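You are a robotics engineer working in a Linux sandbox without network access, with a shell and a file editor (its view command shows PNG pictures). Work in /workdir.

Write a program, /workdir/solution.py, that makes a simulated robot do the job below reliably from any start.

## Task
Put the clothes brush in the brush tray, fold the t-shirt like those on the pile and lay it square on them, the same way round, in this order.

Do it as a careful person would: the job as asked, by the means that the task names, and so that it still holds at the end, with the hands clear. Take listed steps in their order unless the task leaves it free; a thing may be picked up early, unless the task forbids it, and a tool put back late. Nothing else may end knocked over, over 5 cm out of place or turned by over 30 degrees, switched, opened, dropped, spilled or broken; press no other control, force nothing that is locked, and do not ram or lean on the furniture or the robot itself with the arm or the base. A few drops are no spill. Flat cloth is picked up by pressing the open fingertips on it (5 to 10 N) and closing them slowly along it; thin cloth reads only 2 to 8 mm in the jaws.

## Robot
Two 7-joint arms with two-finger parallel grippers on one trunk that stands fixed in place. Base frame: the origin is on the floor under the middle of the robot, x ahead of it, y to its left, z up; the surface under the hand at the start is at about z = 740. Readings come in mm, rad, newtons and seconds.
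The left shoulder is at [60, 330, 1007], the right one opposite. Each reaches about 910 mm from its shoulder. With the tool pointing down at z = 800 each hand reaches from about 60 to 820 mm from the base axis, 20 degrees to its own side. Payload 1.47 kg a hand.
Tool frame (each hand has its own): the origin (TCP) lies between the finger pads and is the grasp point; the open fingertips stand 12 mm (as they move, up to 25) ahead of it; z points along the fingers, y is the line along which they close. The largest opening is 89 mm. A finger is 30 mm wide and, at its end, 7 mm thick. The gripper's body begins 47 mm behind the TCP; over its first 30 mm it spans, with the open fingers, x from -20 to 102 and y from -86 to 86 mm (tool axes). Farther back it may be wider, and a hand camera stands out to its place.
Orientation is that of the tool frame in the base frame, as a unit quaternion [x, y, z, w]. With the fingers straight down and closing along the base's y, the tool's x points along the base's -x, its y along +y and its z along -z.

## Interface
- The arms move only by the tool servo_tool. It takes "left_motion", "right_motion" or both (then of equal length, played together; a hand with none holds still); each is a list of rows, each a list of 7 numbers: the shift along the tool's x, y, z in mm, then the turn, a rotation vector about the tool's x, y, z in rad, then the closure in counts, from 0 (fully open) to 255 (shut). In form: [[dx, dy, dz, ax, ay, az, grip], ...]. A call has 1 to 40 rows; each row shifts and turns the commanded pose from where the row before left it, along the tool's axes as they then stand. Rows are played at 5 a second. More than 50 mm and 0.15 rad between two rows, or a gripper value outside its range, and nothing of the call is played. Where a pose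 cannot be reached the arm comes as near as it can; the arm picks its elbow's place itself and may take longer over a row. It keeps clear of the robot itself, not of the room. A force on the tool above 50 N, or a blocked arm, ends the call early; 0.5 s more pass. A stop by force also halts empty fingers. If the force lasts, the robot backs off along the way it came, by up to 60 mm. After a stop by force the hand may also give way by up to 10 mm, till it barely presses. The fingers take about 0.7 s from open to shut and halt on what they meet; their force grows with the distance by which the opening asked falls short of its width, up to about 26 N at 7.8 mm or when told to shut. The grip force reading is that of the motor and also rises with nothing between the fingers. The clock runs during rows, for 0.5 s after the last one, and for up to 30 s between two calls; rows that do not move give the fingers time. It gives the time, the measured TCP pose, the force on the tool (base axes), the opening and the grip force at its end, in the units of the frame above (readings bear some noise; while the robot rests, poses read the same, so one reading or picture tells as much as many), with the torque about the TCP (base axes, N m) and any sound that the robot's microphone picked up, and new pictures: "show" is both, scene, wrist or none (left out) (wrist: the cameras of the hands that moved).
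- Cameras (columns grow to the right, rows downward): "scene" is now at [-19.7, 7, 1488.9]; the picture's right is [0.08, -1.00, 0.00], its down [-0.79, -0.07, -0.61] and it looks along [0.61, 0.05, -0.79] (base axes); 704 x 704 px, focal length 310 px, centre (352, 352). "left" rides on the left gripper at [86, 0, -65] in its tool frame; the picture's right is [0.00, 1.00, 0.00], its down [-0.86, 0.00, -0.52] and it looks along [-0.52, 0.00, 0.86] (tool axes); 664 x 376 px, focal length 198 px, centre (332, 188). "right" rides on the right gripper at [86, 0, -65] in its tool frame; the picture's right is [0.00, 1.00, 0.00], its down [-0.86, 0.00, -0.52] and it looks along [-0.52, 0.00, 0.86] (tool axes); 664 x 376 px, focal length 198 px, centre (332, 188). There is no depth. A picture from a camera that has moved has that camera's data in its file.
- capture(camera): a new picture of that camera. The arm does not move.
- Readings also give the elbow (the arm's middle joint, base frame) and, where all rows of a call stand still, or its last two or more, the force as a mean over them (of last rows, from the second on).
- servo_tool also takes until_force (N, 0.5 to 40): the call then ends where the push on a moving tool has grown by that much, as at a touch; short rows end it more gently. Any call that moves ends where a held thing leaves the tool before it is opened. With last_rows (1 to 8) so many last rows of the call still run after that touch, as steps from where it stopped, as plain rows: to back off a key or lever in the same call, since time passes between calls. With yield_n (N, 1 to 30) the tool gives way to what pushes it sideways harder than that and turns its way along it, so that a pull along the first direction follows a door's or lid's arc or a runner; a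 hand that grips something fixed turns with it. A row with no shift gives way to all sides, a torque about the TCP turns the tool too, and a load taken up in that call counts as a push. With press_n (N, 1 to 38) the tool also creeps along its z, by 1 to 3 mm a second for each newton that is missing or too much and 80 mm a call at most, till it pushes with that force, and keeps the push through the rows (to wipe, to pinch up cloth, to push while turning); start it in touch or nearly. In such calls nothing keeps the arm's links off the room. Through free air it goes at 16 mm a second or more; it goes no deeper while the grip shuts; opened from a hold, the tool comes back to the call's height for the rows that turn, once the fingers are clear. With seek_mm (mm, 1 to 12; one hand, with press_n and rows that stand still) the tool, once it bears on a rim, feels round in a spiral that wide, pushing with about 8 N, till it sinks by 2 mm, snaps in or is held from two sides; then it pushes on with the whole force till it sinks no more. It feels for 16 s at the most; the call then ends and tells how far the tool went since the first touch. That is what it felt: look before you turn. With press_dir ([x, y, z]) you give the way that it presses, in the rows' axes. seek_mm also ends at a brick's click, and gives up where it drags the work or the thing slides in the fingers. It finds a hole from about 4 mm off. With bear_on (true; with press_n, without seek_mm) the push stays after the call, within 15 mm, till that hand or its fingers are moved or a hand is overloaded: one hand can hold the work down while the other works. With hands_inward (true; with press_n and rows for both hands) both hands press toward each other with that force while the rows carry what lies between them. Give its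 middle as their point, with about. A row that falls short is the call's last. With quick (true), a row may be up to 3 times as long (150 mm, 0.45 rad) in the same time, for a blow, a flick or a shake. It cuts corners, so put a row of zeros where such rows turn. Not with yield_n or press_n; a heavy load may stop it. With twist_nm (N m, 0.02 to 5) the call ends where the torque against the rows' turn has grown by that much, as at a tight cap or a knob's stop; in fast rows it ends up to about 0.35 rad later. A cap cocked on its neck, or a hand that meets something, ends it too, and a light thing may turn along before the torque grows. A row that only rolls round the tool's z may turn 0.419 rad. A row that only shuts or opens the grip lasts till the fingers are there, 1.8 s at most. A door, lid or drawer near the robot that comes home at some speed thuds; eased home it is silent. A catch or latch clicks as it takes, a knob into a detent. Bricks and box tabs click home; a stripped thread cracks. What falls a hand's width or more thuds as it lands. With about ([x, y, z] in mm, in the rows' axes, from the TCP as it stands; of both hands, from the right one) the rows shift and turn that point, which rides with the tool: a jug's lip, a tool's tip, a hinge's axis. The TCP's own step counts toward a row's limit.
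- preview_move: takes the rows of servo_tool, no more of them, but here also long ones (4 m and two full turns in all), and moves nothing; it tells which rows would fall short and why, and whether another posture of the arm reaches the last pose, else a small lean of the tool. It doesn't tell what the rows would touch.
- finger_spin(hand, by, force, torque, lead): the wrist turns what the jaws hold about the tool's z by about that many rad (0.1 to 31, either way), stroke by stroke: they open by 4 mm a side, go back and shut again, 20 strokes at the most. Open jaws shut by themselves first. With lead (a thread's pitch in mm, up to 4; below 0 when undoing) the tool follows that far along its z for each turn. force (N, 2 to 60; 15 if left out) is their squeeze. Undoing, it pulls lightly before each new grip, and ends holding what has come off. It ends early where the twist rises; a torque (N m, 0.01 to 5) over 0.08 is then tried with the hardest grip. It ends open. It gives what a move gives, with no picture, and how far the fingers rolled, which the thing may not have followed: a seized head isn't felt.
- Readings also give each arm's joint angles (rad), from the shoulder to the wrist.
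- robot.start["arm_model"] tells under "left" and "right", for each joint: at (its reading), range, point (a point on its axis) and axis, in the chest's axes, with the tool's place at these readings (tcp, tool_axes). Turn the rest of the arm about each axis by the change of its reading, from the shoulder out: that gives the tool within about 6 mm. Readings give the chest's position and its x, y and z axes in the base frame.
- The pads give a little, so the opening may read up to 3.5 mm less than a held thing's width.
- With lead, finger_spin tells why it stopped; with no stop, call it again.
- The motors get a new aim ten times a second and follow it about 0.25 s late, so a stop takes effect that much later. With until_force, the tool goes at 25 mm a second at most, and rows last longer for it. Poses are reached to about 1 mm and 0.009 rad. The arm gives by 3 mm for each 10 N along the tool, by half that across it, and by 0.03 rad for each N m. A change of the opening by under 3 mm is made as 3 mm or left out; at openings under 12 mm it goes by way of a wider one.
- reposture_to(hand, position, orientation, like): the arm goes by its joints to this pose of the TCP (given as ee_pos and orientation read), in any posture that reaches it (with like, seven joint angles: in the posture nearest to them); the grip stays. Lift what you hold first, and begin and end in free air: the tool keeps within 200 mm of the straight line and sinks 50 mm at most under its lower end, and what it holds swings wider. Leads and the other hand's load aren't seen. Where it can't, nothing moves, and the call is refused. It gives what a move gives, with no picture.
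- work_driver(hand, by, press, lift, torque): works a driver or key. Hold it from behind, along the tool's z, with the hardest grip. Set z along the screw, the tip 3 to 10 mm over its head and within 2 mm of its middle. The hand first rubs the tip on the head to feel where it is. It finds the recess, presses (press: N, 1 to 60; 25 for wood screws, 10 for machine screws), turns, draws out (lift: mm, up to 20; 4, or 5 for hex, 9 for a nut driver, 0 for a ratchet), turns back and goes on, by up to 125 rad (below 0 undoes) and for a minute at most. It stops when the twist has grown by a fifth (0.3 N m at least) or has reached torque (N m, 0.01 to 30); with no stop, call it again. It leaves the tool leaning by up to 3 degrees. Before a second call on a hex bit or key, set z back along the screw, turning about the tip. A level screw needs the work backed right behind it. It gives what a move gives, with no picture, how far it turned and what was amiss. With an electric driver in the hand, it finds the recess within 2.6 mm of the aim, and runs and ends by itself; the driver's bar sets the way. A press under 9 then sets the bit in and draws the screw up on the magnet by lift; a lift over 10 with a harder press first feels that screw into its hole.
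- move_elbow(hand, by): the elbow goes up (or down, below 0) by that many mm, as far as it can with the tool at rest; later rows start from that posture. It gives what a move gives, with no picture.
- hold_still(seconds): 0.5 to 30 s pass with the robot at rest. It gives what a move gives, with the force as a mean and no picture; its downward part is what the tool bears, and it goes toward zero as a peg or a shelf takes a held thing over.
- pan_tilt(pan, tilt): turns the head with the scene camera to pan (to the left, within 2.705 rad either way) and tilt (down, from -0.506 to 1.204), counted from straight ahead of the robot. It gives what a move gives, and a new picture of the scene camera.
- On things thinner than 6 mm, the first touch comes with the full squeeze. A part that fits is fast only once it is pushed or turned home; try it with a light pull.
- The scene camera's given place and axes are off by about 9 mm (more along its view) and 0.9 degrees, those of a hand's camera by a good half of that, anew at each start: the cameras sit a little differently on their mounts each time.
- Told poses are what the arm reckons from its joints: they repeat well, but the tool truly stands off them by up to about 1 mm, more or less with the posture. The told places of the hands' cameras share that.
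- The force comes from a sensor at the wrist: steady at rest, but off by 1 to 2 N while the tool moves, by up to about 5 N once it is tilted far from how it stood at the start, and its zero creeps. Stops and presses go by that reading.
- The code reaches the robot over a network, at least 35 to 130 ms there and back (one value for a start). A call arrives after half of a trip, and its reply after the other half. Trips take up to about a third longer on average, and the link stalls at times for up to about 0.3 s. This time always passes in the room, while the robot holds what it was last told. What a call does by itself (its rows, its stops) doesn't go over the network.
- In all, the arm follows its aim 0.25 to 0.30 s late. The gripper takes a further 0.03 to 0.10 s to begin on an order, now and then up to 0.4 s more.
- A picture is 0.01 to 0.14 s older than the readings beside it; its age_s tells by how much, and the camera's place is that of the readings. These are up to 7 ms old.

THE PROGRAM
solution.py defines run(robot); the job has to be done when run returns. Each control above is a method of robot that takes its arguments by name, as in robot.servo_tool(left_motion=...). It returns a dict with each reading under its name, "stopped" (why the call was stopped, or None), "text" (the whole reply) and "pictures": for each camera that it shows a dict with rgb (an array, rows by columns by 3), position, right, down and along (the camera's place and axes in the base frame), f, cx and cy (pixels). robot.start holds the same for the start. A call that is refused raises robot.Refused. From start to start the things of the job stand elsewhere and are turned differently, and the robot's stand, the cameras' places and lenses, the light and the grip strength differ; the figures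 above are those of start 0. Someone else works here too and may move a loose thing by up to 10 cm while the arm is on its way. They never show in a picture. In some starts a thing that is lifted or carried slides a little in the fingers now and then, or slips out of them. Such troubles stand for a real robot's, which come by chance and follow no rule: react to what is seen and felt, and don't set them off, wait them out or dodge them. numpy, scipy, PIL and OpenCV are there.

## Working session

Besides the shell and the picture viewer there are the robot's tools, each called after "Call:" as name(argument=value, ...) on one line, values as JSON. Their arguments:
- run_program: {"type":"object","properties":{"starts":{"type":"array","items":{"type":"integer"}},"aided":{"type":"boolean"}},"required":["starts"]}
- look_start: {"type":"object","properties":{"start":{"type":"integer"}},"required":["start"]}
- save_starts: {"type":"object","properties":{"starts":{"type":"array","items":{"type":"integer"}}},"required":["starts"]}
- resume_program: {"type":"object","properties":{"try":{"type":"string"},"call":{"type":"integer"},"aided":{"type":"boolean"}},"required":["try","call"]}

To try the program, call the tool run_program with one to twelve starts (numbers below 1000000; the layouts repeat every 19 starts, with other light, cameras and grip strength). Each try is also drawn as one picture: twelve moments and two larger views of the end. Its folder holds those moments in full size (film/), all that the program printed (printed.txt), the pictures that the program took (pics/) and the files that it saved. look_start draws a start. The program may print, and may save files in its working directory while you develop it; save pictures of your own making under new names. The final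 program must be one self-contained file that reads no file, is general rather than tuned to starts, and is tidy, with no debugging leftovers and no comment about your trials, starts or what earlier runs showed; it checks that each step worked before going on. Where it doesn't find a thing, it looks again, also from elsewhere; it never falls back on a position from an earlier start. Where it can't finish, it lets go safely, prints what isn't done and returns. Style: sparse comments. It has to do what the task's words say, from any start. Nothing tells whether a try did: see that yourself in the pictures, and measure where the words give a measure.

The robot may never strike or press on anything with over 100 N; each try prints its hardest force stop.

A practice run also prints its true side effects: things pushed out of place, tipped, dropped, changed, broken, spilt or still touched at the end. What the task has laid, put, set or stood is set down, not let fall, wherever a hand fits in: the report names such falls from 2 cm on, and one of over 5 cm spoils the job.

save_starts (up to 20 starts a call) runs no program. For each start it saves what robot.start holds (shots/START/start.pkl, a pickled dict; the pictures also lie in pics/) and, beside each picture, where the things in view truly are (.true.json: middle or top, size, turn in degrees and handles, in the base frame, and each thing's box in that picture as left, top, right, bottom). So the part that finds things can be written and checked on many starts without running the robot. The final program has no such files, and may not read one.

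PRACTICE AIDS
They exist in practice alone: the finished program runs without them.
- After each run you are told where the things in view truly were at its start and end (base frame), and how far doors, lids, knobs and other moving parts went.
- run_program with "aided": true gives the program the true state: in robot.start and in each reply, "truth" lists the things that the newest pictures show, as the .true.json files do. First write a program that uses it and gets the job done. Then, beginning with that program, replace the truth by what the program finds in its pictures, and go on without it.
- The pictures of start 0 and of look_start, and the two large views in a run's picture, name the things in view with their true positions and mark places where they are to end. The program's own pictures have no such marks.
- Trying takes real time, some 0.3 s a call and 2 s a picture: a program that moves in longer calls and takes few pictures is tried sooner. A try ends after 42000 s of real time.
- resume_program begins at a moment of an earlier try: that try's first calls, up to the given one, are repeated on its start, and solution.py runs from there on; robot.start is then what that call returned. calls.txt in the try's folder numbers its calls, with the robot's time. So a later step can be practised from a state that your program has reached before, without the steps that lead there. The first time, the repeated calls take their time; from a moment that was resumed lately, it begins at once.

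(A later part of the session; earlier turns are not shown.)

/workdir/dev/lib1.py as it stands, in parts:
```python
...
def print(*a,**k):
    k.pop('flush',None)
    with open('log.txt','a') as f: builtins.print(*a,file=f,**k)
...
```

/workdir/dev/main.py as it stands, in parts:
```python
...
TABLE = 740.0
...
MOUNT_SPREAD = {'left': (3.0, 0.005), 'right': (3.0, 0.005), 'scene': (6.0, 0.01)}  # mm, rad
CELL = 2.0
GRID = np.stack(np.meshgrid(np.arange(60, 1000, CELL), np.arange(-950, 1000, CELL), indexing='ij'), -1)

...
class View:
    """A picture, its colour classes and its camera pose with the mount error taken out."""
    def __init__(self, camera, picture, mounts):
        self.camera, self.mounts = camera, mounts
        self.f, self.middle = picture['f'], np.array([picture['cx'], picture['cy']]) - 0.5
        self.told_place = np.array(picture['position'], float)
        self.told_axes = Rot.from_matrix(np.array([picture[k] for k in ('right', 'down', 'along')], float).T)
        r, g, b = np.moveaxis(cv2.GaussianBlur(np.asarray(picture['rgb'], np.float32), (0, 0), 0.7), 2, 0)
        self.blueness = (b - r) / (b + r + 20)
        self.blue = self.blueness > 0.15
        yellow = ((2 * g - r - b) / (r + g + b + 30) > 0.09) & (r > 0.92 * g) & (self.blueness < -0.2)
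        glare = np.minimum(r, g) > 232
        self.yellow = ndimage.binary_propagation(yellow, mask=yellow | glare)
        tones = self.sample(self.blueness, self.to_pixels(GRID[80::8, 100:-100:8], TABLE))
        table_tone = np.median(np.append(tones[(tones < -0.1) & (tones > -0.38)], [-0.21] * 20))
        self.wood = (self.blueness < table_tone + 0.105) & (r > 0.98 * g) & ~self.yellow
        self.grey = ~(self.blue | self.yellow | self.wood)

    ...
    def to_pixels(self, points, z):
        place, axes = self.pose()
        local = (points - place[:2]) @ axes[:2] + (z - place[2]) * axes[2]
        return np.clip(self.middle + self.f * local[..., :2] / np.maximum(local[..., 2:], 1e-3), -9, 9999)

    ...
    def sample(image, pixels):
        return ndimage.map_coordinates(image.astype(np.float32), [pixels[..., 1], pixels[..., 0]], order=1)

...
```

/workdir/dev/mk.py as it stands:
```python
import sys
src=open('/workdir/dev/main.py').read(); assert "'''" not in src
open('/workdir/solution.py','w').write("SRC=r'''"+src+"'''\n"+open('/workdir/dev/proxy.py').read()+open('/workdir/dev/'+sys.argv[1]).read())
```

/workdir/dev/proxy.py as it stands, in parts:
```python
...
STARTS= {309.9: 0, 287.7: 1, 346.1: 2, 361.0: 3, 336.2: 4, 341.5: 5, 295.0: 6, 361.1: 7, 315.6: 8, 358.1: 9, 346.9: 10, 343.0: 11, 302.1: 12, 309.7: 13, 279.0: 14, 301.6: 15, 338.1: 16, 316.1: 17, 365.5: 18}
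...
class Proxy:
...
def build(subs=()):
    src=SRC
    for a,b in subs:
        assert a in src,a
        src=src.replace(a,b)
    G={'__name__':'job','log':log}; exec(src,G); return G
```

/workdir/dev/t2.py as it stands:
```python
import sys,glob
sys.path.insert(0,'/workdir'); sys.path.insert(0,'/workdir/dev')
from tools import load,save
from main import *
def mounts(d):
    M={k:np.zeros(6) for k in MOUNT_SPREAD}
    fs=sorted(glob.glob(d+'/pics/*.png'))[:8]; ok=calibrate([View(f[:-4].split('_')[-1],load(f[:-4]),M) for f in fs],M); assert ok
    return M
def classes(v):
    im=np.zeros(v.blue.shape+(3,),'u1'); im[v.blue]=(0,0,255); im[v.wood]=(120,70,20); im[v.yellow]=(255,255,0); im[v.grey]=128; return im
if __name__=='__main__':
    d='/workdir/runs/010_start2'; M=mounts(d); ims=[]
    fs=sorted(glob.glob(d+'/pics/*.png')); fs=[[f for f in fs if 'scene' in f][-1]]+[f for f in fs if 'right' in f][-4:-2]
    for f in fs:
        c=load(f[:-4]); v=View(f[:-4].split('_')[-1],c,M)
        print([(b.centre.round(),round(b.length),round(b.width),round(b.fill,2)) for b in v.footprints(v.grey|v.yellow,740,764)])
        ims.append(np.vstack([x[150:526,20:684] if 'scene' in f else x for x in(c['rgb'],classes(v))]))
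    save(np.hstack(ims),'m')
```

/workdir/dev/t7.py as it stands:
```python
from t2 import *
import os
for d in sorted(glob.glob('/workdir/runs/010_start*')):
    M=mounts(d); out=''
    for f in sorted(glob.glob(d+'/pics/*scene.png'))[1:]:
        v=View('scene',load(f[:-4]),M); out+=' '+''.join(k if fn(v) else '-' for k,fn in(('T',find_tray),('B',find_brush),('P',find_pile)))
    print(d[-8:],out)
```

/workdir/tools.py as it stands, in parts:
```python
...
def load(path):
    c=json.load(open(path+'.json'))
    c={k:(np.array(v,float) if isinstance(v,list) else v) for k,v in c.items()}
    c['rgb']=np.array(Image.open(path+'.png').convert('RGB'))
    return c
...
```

```bash
cd /workdir/dev; cat > t8.py <<'EOF'
from t2 import *
import pickle,json
rows=[]
for d in sorted(glob.glob('/workdir/shots/*')):
    st=pickle.load(open(d+'/start.pkl','rb')); M={k:np.zeros(6) for k in MOUNT_SPREAD}; out=''
    for c in('scene','left','right'):
        v=View(c,st['pictures'][c],M); out+='  %s blue %.2f/%.2f wood %.2f grey95 %.2f'%(c[0],np.median(v.blueness[v.blue]),np.percentile(v.blueness[v.blue],10),np.median(v.blueness[v.wood]),np.percentile(v.blueness[v.grey],95))
    T={}
    for f in glob.glob(d+'/pics/*.true.json'):
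        for t in json.load(open(f))['things']: T.setdefault(t['name'],t)
    if len(d.split('/')[-1])>3: print(d.split('/')[-1],int(d.split('/')[-1])%19,out,T['blue t-shirt']['centre'],T.get('clothes brush',{}).get('centre'),T.get('folded blue t-shirt',{}).get('centre'))
EOF
python t8.py
```

```text
900000 8   s blue 0.39/0.35 wood -0.19 grey95 0.06  l blue 0.33/0.29 wood -0.24 grey95 0.02  r blue 0.35/0.32 wood -0.21 grey95 0.06 [565.0, 170.0, 742.0] [552.0, 560.0, 756.0] [391.0, -322.0, 769.0]
900001 9   s blue 0.37/0.34 wood -0.21 grey95 0.04  l blue 0.37/0.33 wood -0.19 grey95 0.05  r blue 0.37/0.34 wood -0.19 grey95 0.08 [565.0, 170.0, 742.0] [416.0, 485.0, 756.0] [391.0, -322.0, 769.0]
900002 10   s blue 0.36/0.33 wood -0.22 grey95 0.03  l blue 0.34/0.30 wood -0.23 grey95 0.02  r blue 0.34/0.31 wood -0.22 grey95 0.04 [565.0, 120.0, 742.0] [487.0, 500.0, 756.0] [391.0, -372.0, 769.0]
900003 11   s blue 0.37/0.34 wood -0.20 grey95 0.05  l blue 0.34/0.30 wood -0.23 grey95 0.02  r blue 0.33/0.30 wood -0.23 grey95 0.03 [565.0, 70.0, 742.0] [540.0, 541.0, 756.0] [391.0, -422.0, 769.0]
900004 12   s blue 0.38/0.35 wood -0.19 grey95 0.06  l blue 0.36/0.32 wood -0.20 grey95 0.05  r blue 0.34/0.31 wood -0.21 grey95 0.07 [565.0, 170.0, 742.0] [476.0, 476.0, 756.0] [391.0, -322.0, 769.0]
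900005 13   s blue 0.34/0.31 wood -0.24 grey95 0.01  l blue 0.31/0.26 wood -0.25 grey95 -0.02  r blue 0.28/0.24 wood -0.27 grey95 -0.02 [565.0, 70.0, 742.0] [338.0, 502.0, 756.0] [391.0, -422.0, 769.0]
900006 14   s blue 0.36/0.32 wood -0.23 grey95 0.02  l blue 0.35/0.30 wood -0.22 grey95 0.02  r blue 0.36/0.33 wood -0.21 grey95 0.05 [565.0, 220.0, 742.0] [353.0, 588.0, 756.0] [388.0, -267.0, 769.0]
900007 15   s blue 0.32/0.29 wood -0.26 grey95 -0.01  l blue 0.34/0.29 wood -0.23 grey95 0.01  r blue 0.35/0.32 wood -0.22 grey95 0.05 [565.0, 170.0, 742.0] [480.0, 621.0, 756.0] [391.0, -322.0, 769.0]
900008 16   s blue 0.38/0.36 wood -0.19 grey95 0.06  l blue 0.33/0.30 wood -0.20 grey95 0.03  r blue 0.36/0.33 wood -0.20 grey95 0.05 [565.0, 170.0, 742.0] [539.0, 575.0, 756.0] [391.0, -322.0, 769.0]
900009 17   s blue 0.35/0.32 wood -0.23 grey95 0.02  l blue 0.36/0.31 wood -0.20 grey95 0.04  r blue 0.33/0.30 wood -0.21 grey95 0.07 [565.0, 170.0, 742.0] [458.0, 537.0, 756.0] [391.0, -322.0, 769.0]
900010 18   s blue 0.31/0.28 wood -0.27 grey95 -0.03  l blue 0.32/0.27 wood -0.25 grey95 0.01  r blue 0.32/0.29 wood -0.24 grey95 0.04 [565.0, 120.0, 742.0] [453.0, 628.0, 756.0] [394.0, -387.0, 769.0]
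900011 0   s blue 0.36/0.33 wood -0.22 grey95 0.03  l blue 0.27/0.22 wood -0.32 grey95 -0.06  r blue 0.34/0.31 wood -0.22 grey95 0.06 [565.0, 70.0, 742.0] [340.0, 405.0, 756.0] [391.0, -422.0, 769.0]
900012 1   s blue 0.33/0.30 wood -0.25 grey95 -0.00  l blue 0.34/0.29 wood -0.23 grey95 0.02  r blue 0.32/0.29 wood -0.24 grey95 0.02 [565.0, 120.0, 742.0] [485.0, 525.0, 756.0] [390.0, -369.0, 769.0]
900013 2   s blue 0.35/0.32 wood -0.22 grey95 0.02  l blue 0.31/0.27 wood -0.25 grey95 -0.01  r blue 0.35/0.32 wood -0.21 grey95 0.05 [565.0, 170.0, 742.0] [437.0, 474.0, 756.0] [393.0, -332.0, 769.0]
900014 3   s blue 0.33/0.30 wood -0.25 grey95 0.00  l blue 0.35/0.30 wood -0.22 grey95 0.02  r blue 0.33/0.30 wood -0.22 grey95 0.05 [565.0, 220.0, 742.0] [351.0, 616.0, 756.0] [391.0, -272.0, 769.0]
900015 4   s blue 0.35/0.32 wood -0.23 grey95 0.03  l blue 0.34/0.29 wood -0.24 grey95 0.04  r blue 0.34/0.31 wood -0.21 grey95 0.06 [565.0, 70.0, 742.0] [405.0, 485.0, 756.0] [389.0, -421.0, 769.0]
900016 5   s blue 0.33/0.29 wood -0.25 grey95 -0.00  l blue 0.32/0.28 wood -0.26 grey95 -0.02  r blue 0.32/0.29 wood -0.23 grey95 0.03 [565.0, 170.0, 742.0] [514.0, 483.0, 756.0] [389.0, -340.0, 769.0]
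900017 6   s blue 0.38/0.35 wood -0.19 grey95 0.06  l blue 0.38/0.33 wood -0.19 grey95 0.08  r blue 0.36/0.33 wood -0.20 grey95 0.09 [565.0, 120.0, 742.0] [326.0, 409.0, 756.0] [391.0, -375.0, 769.0]
900018 7   s blue 0.36/0.33 wood -0.22 grey95 0.03  l blue 0.34/0.30 wood -0.22 grey95 0.03  r blue 0.33/0.30 wood -0.22 grey95 0.03 [565.0, 70.0, 742.0] [429.0, 494.0, 756.0] [391.0, -422.0, 769.0]
900019 8   s blue 0.35/0.32 wood -0.23 grey95 0.02  l blue 0.36/0.32 wood -0.19 grey95 0.09  r blue 0.36/0.33 wood -0.19 grey95 0.06 [565.0, 170.0, 742.0] [552.0, 560.0, 756.0] [391.0, -322.0, 769.0]
```

```bash
cd /workdir/dev; python - <<'EOF'
s=open('main.py').read()
def sub(a,b):
    global s
    assert a in s,a
    s=s.replace(a,b)
sub("""        self.blue = self.blueness > 0.15
""","""        # The table's tone gives the colour cast away.
        tones = self.sample(self.blueness, self.to_pixels(GRID[80::8, 100:-100:8], TABLE))
        self.blueness += WOOD_TONE - np.median(np.append(tones[(tones < -0.1) & (tones > -0.42)], [WOOD_TONE] * 20))
        self.blue = self.blueness > 0.15
""")
sub("""        tones = self.sample(self.blueness, self.to_pixels(GRID[80::8, 100:-100:8], TABLE))
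        table_tone = np.median(np.append(tones[(tones < -0.1) & (tones > -0.38)], [-0.21] * 20))
        self.wood = (self.blueness < table_tone + 0.105) & (r > 0.98 * g) & ~self.yellow
""","""        self.wood = (self.blueness < WOOD_TONE / 2) & (r > 0.98 * g) & ~self.yellow
""")
sub("CELL = 2.0\n","WOOD_TONE = -0.21\nCELL = 2.0\n")
open('main.py','w').write(s)
EOF
python t7.py | head -4; python t5.py | grep True | head -4
cat > f1.py <<'EOF'
LOW="self.pile_top + 32"; SW="opening=30, sweep=18"
A=[];B=[(LOW,"self.pile_top + 26"),(SW,"opening=30, sweep=24")];C=[(LOW,"self.pile_top + 39"),(SW,"opening=30, sweep=24")]
VAR={0:A,1:A,2:A,3:A,4:B,6:B,5:B,14:B,7:C,10:C,8:C,16:C}
def run(robot):
    S=STARTS[round(robot.start['pictures']['scene']['f'],1)]; G=build(VAR[S]); G['run'](Proxy(robot))
EOF
python mk.py f1.py
```

```text
0_start0  TBP TBP TBP TBP TBP TBP TBP TBP TBP TBP
0_start1  TBP TBP TBP TBP TBP TBP TBP TBP TBP TBP
_start10  TBP TBP TBP TBP TBP TBP TBP TBP TBP TBP
_start14  TBP TBP TBP TBP TBP TBP TBP TBP TBP TBP
0 True 0.8s pile d=[-8.5  1.8] a=-1.7 371x299 None 
1 True 0.8s pile d=[-9.2  2.4] a=-1.9 371x299 pile d=[-3.3  0.4] a=0.2 362x287 771.0
12 True 0.7s pile d=[-11.6   1.2] a=-1.5 372x294 pile d=[-3.6  2.5] a=0.4 360x286 772.0
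14 True 0.7s pile d=[-11.3   1. ] a=-2.3 372x294 pile d=[-7.3  2.6] a=-0.1 366x287 772.0
```

Call:
run_program(starts=[0,1,2,3,4,6,5,14,7,10,8,16], aided=true)

```text
start 0: the program ran to its end; ended at 293 s after 142 calls; force stops 0; side effects: none; picture: runs/012_start0/film.png
truly, at the start (base frame, mm): clothes brush middle [340.0, 405.0, 756.0], turned -20.0 degrees; brush tray top [703.0, -500.0, 744.0], turned -79.0 degrees; blue t-shirt middle [565.0, 70.0, 742.0], its own corners (two of the hem, then the upper outer ends) [[198.0, -179.0, 742.0], [198.0, 319.0, 742.0], [748.0, 432.0, 741.0], [747.0, -292.0, 741.0]], the middle of its top edge [878.0, 70.0, 742.0], 100% lying open; folded blue t-shirt middle [391.0, -422.0, 769.0], turned -89.0 degrees; folded blue t-shirt middle [397.0, -418.0, 749.0], turned -91.0 degrees
truly, at the end (base frame, mm): clothes brush middle [707.0, -501.0, 760.0], turned -79.0 degrees; brush tray top [703.0, -500.0, 744.0], turned -79.0 degrees; blue t-shirt middle [361.0, -427.0, 793.0], its own corners (two of the hem, then the upper outer ends) [[492.0, -342.0, 786.0], [482.0, -511.0, 787.0], [446.0, -413.0, 791.0], [473.0, -433.0, 793.0]], the middle of its top edge [554.0, -444.0, 781.0], 30% lying open; folded blue t-shirt middle [391.0, -422.0, 769.0], turned -89.0 degrees; folded blue t-shirt middle [397.0, -418.0, 749.0], turned -91.0 degrees
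Edges beyond those of the pile (collar, fold, left, right): 7, 19, 1, 18 mm
Done: the brush is in the tray and the folded shirt lies on the pile.

start 1: the program ran to its end; ended at 309 s after 150 calls; force stops 0; side effects: none; picture: runs/012_start1/film.png
truly, at the start (base frame, mm): clothes brush middle [485.0, 525.0, 756.0], turned 12.0 degrees; brush tray top [700.0, -373.0, 744.0], turned -84.0 degrees; blue t-shirt middle [565.0, 120.0, 742.0], its own corners (two of the hem, then the upper outer ends) [[198.0, -129.0, 742.0], [198.0, 369.0, 742.0], [748.0, 482.0, 741.0], [747.0, -242.0, 741.0]], the middle of its top edge [878.0, 120.0, 742.0], 100% lying open; folded blue t-shirt middle [390.0, -369.0, 769.0], turned -89.0 degrees; folded blue t-shirt middle [396.0, -365.0, 749.0], turned -92.0 degrees; brush tray middle [700.0, -373.0, 752.0], turned -84.0 degrees
truly, at the end (base frame, mm): clothes brush middle [310.0, 156.0, 764.0], turned 52.0 degrees; brush tray top [311.0, 147.0, 744.0], turned 60.0 degrees; blue t-shirt middle [354.0, -374.0, 792.0], its own corners (two of the hem, then the upper outer ends) [[443.0, -275.0, 796.0], [407.0, -477.0, 789.0], [469.0, -400.0, 781.0], [487.0, -343.0, 784.0]], the middle of its top edge [568.0, -386.0, 781.0], 33% lying open; folded blue t-shirt middle [390.0, -369.0, 769.0], turned -89.0 degrees; folded blue t-shirt middle [396.0, -365.0, 749.0], turned -92.0 degrees; brush tray middle [311.0, 147.0, 752.0], turned 60.0 degrees
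Edges beyond those of the pile (collar, fold, left, right): 9, 34, 2, 12 mm
Stopped: the shirt lies off the edges of the pile. Not done: lay the shirt on the pile.

start 2: the program ran to its end; ended at 181 s after 94 calls; force stops 0; side effects: none; picture: runs/012_start2/film.png
truly, at the start (base frame, mm): clothes brush middle [437.0, 474.0, 756.0], turned 0.0 degrees; brush tray top [742.0, -330.0, 744.0], turned -100.0 degrees; blue t-shirt middle [565.0, 170.0, 742.0], its own corners (two of the hem, then the upper outer ends) [[198.0, -79.0, 742.0], [198.0, 419.0, 742.0], [748.0, 532.0, 741.0], [747.0, -192.0, 741.0]], the middle of its top edge [878.0, 170.0, 742.0], 100% lying open; folded blue t-shirt middle [393.0, -332.0, 769.0], turned -87.0 degrees; folded blue t-shirt middle [397.0, -325.0, 749.0], turned -90.0 degrees
truly, at the end (base frame, mm): clothes brush middle [757.0, -298.0, 760.0], turned -102.0 degrees; brush tray top [756.0, -299.0, 744.0], turned -101.0 degrees; blue t-shirt middle [511.0, 103.0, 742.0], its own corners (two of the hem, then the upper outer ends) [[211.0, -5.0, 758.0], [178.0, 253.0, 663.0], [620.0, 487.0, 741.0], [745.0, -189.0, 747.0]], the middle of its top edge [813.0, 157.0, 742.0], 90% lying open; folded blue t-shirt middle [393.0, -332.0, 769.0], turned -87.0 degrees; folded blue t-shirt middle [397.0, -325.0, 749.0], turned -90.0 degrees
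Stopped: a hand could not reach its place. Not done: fold the shirt, lay the shirt on the pile.

start 3: the program ran to its end; ended at 160 s after 78 calls; force stops 0; side effects: none; picture: runs/012_start3/film.png
truly, at the start (base frame, mm): clothes brush middle [351.0, 616.0, 756.0], turned 147.0 degrees; brush tray top [742.0, -282.0, 744.0], turned -53.0 degrees; blue t-shirt middle [565.0, 220.0, 742.0], its own corners (two of the hem, then the upper outer ends) [[198.0, -29.0, 742.0], [198.0, 469.0, 742.0], [748.0, 582.0, 741.0], [747.0, -142.0, 741.0]], the middle of its top edge [878.0, 220.0, 742.0], 100% lying open; folded blue t-shirt middle [391.0, -272.0, 769.0], turned -89.0 degrees; folded blue t-shirt middle [397.0, -268.0, 749.0], turned -91.0 degrees
truly, at the end (base frame, mm): clothes brush middle [744.0, -282.0, 760.0], turned 127.0 degrees; brush tray top [742.0, -282.0, 744.0], turned -53.0 degrees; blue t-shirt middle [561.0, 104.0, 744.0], its own corners (two of the hem, then the upper outer ends) [[206.0, 25.0, 759.0], [193.0, 308.0, 742.0], [744.0, 422.0, 741.0], [753.0, 114.0, 753.0]], the middle of its top edge [870.0, 58.0, 742.0], 81% lying open; folded blue t-shirt middle [392.0, -274.0, 769.0], turned -90.0 degrees; folded blue t-shirt middle [397.0, -268.0, 749.0], turned -91.0 degrees
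Stopped: a hand could not reach its place. Not done: fold the shirt, lay the shirt on the pile.

start 4: the program ran to its end; ended at 300 s after 142 calls; force stops 0; side effects: none; picture: runs/012_start4/film.png
truly, at the start (base frame, mm): clothes brush middle [405.0, 485.0, 756.0], turned 151.0 degrees; brush tray top [740.0, -472.0, 744.0], turned -86.0 degrees; blue t-shirt middle [565.0, 70.0, 742.0], its own corners (two of the hem, then the upper outer ends) [[198.0, -179.0, 742.0], [198.0, 319.0, 742.0], [748.0, 432.0, 741.0], [747.0, -292.0, 741.0]], the middle of its top edge [878.0, 70.0, 742.0], 100% lying open; folded blue t-shirt middle [389.0, -421.0, 769.0], turned -90.0 degrees; folded blue t-shirt middle [394.0, -418.0, 749.0], turned -93.0 degrees
truly, at the end (base frame, mm): clothes brush middle [743.0, -472.0, 760.0], turned 96.0 degrees; brush tray top [740.0, -472.0, 744.0], turned -86.0 degrees; blue t-shirt middle [363.0, -420.0, 792.0], its own corners (two of the hem, then the upper outer ends) [[491.0, -316.0, 788.0], [489.0, -512.0, 788.0], [461.0, -426.0, 798.0], [465.0, -407.0, 785.0]], the middle of its top edge [551.0, -427.0, 781.0], 31% lying open; folded blue t-shirt middle [389.0, -421.0, 769.0], turned -90.0 degrees; folded blue t-shirt middle [394.0, -418.0, 749.0], turned -93.0 degrees
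Edges beyond those of the pile (collar, fold, left, right): -1, 19, 14, 12 mm
Done: the brush is in the tray and the folded shirt lies on the pile.

start 6: the program ran to its end; ended at 157 s after 78 calls; force stops 0; side effects: none; picture: runs/012_start6/film.png
truly, at the start (base frame, mm): clothes brush middle [326.0, 409.0, 756.0], turned 1.0 degrees; brush tray top [760.0, -391.0, 744.0], turned -64.0 degrees; blue t-shirt middle [565.0, 120.0, 742.0], its own corners (two of the hem, then the upper outer ends) [[198.0, -129.0, 742.0], [198.0, 369.0, 742.0], [748.0, 482.0, 741.0], [747.0, -242.0, 741.0]], the middle of its top edge [878.0, 120.0, 742.0], 100% lying open; folded blue t-shirt middle [391.0, -375.0, 769.0], turned -89.0 degrees; folded blue t-shirt middle [397.0, -370.0, 749.0], turned -91.0 degrees
truly, at the end (base frame, mm): clothes brush middle [762.0, -391.0, 760.0], turned -63.0 degrees; brush tray top [760.0, -391.0, 744.0], turned -64.0 degrees; blue t-shirt middle [548.0, 78.0, 745.0], its own corners (two of the hem, then the upper outer ends) [[210.0, -5.0, 758.0], [175.0, 274.0, 731.0], [715.0, 413.0, 741.0], [734.0, 29.0, 763.0]], the middle of its top edge [860.0, 56.0, 742.0], 83% lying open; folded blue t-shirt middle [391.0, -375.0, 769.0], turned -89.0 degrees; folded blue t-shirt middle [397.0, -370.0, 749.0], turned -91.0 degrees
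Stopped: a hand could not reach its place. Not done: fold the shirt, lay the shirt on the pile.

start 5: the program ran to its end; ended at 301 s after 144 calls; force stops 0; side effects: none; picture: runs/012_start5/film.png
truly, at the start (base frame, mm): clothes brush middle [514.0, 483.0, 756.0], turned 21.0 degrees; brush tray top [689.0, -371.0, 744.0], turned -80.0 degrees; blue t-shirt middle [565.0, 170.0, 742.0], its own corners (two of the hem, then the upper outer ends) [[198.0, -79.0, 742.0], [198.0, 419.0, 742.0], [748.0, 532.0, 741.0], [747.0, -192.0, 741.0]], the middle of its top edge [878.0, 170.0, 742.0], 100% lying open; folded blue t-shirt middle [390.0, -340.0, 769.0], turned -89.0 degrees; folded blue t-shirt middle [395.0, -336.0, 749.0], turned -92.0 degrees
truly, at the end (base frame, mm): clothes brush middle [690.0, -371.0, 760.0], turned -80.0 degrees; brush tray top [689.0, -371.0, 744.0], turned -80.0 degrees; blue t-shirt middle [361.0, -340.0, 793.0], its own corners (two of the hem, then the upper outer ends) [[494.0, -241.0, 786.0], [465.0, -434.0, 784.0], [456.0, -355.0, 786.0], [473.0, -318.0, 786.0]], the middle of its top edge [553.0, -341.0, 781.0], 31% lying open; folded blue t-shirt middle [390.0, -340.0, 769.0], turned -89.0 degrees; folded blue t-shirt middle [395.0, -336.0, 749.0], turned -92.0 degrees
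Edges beyond those of the pile (collar, fold, left, right): -3, 19, 15, 12 mm
Done: the brush is in the tray and the folded shirt lies on the pile.

start 14: the program ran to its end; ended at 295 s after 142 calls; force stops 0; side effects: none; picture: runs/012_start14/film.png
truly, at the start (base frame, mm): clothes brush middle [353.0, 587.0, 756.0], turned 2.0 degrees; brush tray top [742.0, -323.0, 744.0], turned -114.0 degrees; blue t-shirt middle [565.0, 220.0, 742.0], its own corners (two of the hem, then the upper outer ends) [[198.0, -29.0, 742.0], [198.0, 469.0, 742.0], [748.0, 582.0, 741.0], [747.0, -142.0, 741.0]], the middle of its top edge [878.0, 220.0, 742.0], 100% lying open; folded blue t-shirt middle [388.0, -267.0, 769.0], turned -89.0 degrees; folded blue t-shirt middle [393.0, -264.0, 749.0], turned -92.0 degrees
truly, at the end (base frame, mm): clothes brush middle [744.0, -324.0, 760.0], turned -115.0 degrees; brush tray top [742.0, -323.0, 744.0], turned -114.0 degrees; blue t-shirt middle [366.0, -272.0, 793.0], its own corners (two of the hem, then the upper outer ends) [[510.0, -182.0, 784.0], [469.0, -362.0, 797.0], [421.0, -271.0, 794.0], [490.0, -263.0, 786.0]], the middle of its top edge [554.0, -296.0, 781.0], 30% lying open; folded blue t-shirt middle [388.0, -269.0, 769.0], turned -91.0 degrees; folded blue t-shirt middle [393.0, -264.0, 749.0], turned -92.0 degrees
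Edges beyond those of the pile (collar, fold, left, right): 5, 17, 2, 6 mm
Done: the brush is in the tray and the folded shirt lies on the pile.

start 7: the program ran to its end; ended at 310 s after 144 calls; force stops 0; side effects: none; picture: runs/012_start7/film.png
truly, at the start (base frame, mm): clothes brush middle [429.0, 494.0, 756.0], turned 49.0 degrees; brush tray top [687.0, -448.0, 744.0], turned -90.0 degrees; blue t-shirt middle [565.0, 70.0, 742.0], its own corners (two of the hem, then the upper outer ends) [[198.0, -179.0, 742.0], [198.0, 319.0, 742.0], [748.0, 432.0, 741.0], [747.0, -292.0, 741.0]], the middle of its top edge [878.0, 70.0, 742.0], 100% lying open; folded blue t-shirt middle [391.0, -422.0, 769.0], turned -89.0 degrees; folded blue t-shirt middle [397.0, -418.0, 749.0], turned -91.0 degrees
truly, at the end (base frame, mm): clothes brush middle [689.0, -447.0, 760.0], turned -90.0 degrees; brush tray top [687.0, -448.0, 744.0], turned -90.0 degrees; blue t-shirt middle [362.0, -428.0, 794.0], its own corners (two of the hem, then the upper outer ends) [[489.0, -338.0, 783.0], [482.0, -508.0, 792.0], [470.0, -442.0, 790.0], [469.0, -423.0, 790.0]], the middle of its top edge [556.0, -431.0, 781.0], 31% lying open; folded blue t-shirt middle [391.0, -422.0, 769.0], turned -89.0 degrees; folded blue t-shirt middle [397.0, -418.0, 749.0], turned -91.0 degrees; brush tray middle [687.0, -448.0, 752.0], turned -90.0 degrees
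Edges beyond those of the pile (collar, fold, left, right): 4, 22, 7, 19 mm
Done: the brush is in the tray and the folded shirt lies on the pile.

start 10: the program ran to its end; ended at 301 s after 144 calls; force stops 0; side effects: none; picture: runs/012_start10/film.png
truly, at the start (base frame, mm): clothes brush middle [487.0, 500.0, 756.0], turned -23.0 degrees; brush tray top [684.0, -395.0, 744.0], turned -82.0 degrees; blue t-shirt middle [565.0, 120.0, 742.0], its own corners (two of the hem, then the upper outer ends) [[198.0, -129.0, 742.0], [198.0, 369.0, 742.0], [748.0, 482.0, 741.0], [747.0, -242.0, 741.0]], the middle of its top edge [878.0, 120.0, 742.0], 100% lying open; folded blue t-shirt middle [391.0, -372.0, 769.0], turned -89.0 degrees; folded blue t-shirt middle [397.0, -368.0, 749.0], turned -91.0 degrees
truly, at the end (base frame, mm): clothes brush middle [685.0, -396.0, 760.0], turned -82.0 degrees; brush tray top [684.0, -395.0, 744.0], turned -82.0 degrees; blue t-shirt middle [365.0, -375.0, 794.0], its own corners (two of the hem, then the upper outer ends) [[499.0, -251.0, 788.0], [482.0, -485.0, 784.0], [439.0, -374.0, 796.0], [483.0, -370.0, 793.0]], the middle of its top edge [554.0, -385.0, 781.0], 32% lying open; folded blue t-shirt middle [391.0, -372.0, 769.0], turned -89.0 degrees; folded blue t-shirt middle [397.0, -368.0, 749.0], turned -91.0 degrees
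Edges beyond those of the pile (collar, fold, left, right): 1, 20, 15, 16 mm
Done: the brush is in the tray and the folded shirt lies on the pile.

start 8: the program ran to its end; ended at 308 s after 142 calls; force stops 0; side effects: none; picture: runs/012_start8/film.png
truly, at the start (base frame, mm): clothes brush middle [552.0, 560.0, 756.0], turned 1.0 degrees; brush tray top [772.0, -346.0, 744.0], turned -126.0 degrees; blue t-shirt middle [565.0, 170.0, 742.0], its own corners (two of the hem, then the upper outer ends) [[198.0, -79.0, 742.0], [198.0, 419.0, 742.0], [748.0, 532.0, 741.0], [747.0, -192.0, 741.0]], the middle of its top edge [878.0, 170.0, 742.0], 100% lying open; folded blue t-shirt middle [391.0, -322.0, 769.0], turned -89.0 degrees; folded blue t-shirt middle [397.0, -318.0, 749.0], turned -91.0 degrees
truly, at the end (base frame, mm): clothes brush middle [774.0, -345.0, 760.0], turned -126.0 degrees; brush tray top [772.0, -346.0, 744.0], turned -126.0 degrees; blue t-shirt middle [359.0, -329.0, 793.0], its own corners (two of the hem, then the upper outer ends) [[481.0, -228.0, 783.0], [469.0, -457.0, 787.0], [467.0, -343.0, 800.0], [474.0, -324.0, 796.0]], the middle of its top edge [553.0, -330.0, 781.0], 32% lying open; folded blue t-shirt middle [391.0, -322.0, 769.0], turned -89.0 degrees; folded blue t-shirt middle [397.0, -318.0, 749.0], turned -91.0 degrees
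Edges beyond those of the pile (collar, fold, left, right): 2, 22, 7, 21 mm
Done: the brush is in the tray and the folded shirt lies on the pile.

start 16: the program ran to its end; ended at 308 s after 143 calls; force stops 0; side effects: none; picture: runs/012_start16/film.png
truly, at the start (base frame, mm): clothes brush middle [539.0, 575.0, 756.0], turned 21.0 degrees; brush tray top [721.0, -397.0, 744.0], turned -83.0 degrees; blue t-shirt middle [565.0, 170.0, 742.0], its own corners (two of the hem, then the upper outer ends) [[198.0, -79.0, 742.0], [198.0, 419.0, 742.0], [748.0, 532.0, 741.0], [747.0, -192.0, 741.0]], the middle of its top edge [878.0, 170.0, 742.0], 100% lying open; folded blue t-shirt middle [391.0, -322.0, 769.0], turned -89.0 degrees; folded blue t-shirt middle [397.0, -318.0, 749.0], turned -91.0 degrees
truly, at the end (base frame, mm): clothes brush middle [724.0, -398.0, 760.0], turned -83.0 degrees; brush tray top [721.0, -397.0, 744.0], turned -83.0 degrees; blue t-shirt middle [370.0, -319.0, 791.0], its own corners (two of the hem, then the upper outer ends) [[448.0, -152.0, 742.0], [488.0, -433.0, 784.0], [470.0, -331.0, 796.0], [490.0, -291.0, 783.0]], the middle of its top edge [560.0, -336.0, 781.0], 33% lying open; folded blue t-shirt middle [391.0, -322.0, 769.0], turned -89.0 degrees; folded blue t-shirt middle [397.0, -318.0, 749.0], turned -91.0 degrees
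Edges beyond those of the pile (collar, fold, left, right): 7, 19, 25, 22 mm
Stopped: the shirt lies off the edges of the pile. Not done: lay the shirt on the pile.
```

```bash
cd /workdir; ls; ls dev; ls runs | tail -30; wc dev/main.py
```

```text
dev
pics
runs
shots
solution.py
start0
tools.py
view
colours.py
d1.py
e1.py
e2.py
e3.py
e4.py
e5.py
e6.py
e7.py
f1.py
kin.py
lib.py
lib1.py
lib2.py
m008.pkl
m009.pkl
main.py
mk.py
proxy.py
sheet.py
stage.py
t2.py
t3.py
t4.py
t5.py
t6.py
t7.py
t8.py
tcal.py
tfind.py
tops.py
v.py
009_start3
009_start4
009_start5
009_start6
009_start7
009_start9
010_start0
010_start1
010_start10
010_start14
010_start18
010_start2
010_start3
010_start4
010_start5
010_start6
010_start7
010_start8
012_start0
012_start1
012_start10
012_start14
012_start16
012_start2
012_start3
012_start4
012_start5
012_start6
012_start7
012_start8
  833  4983 41724 dev/main.py
```

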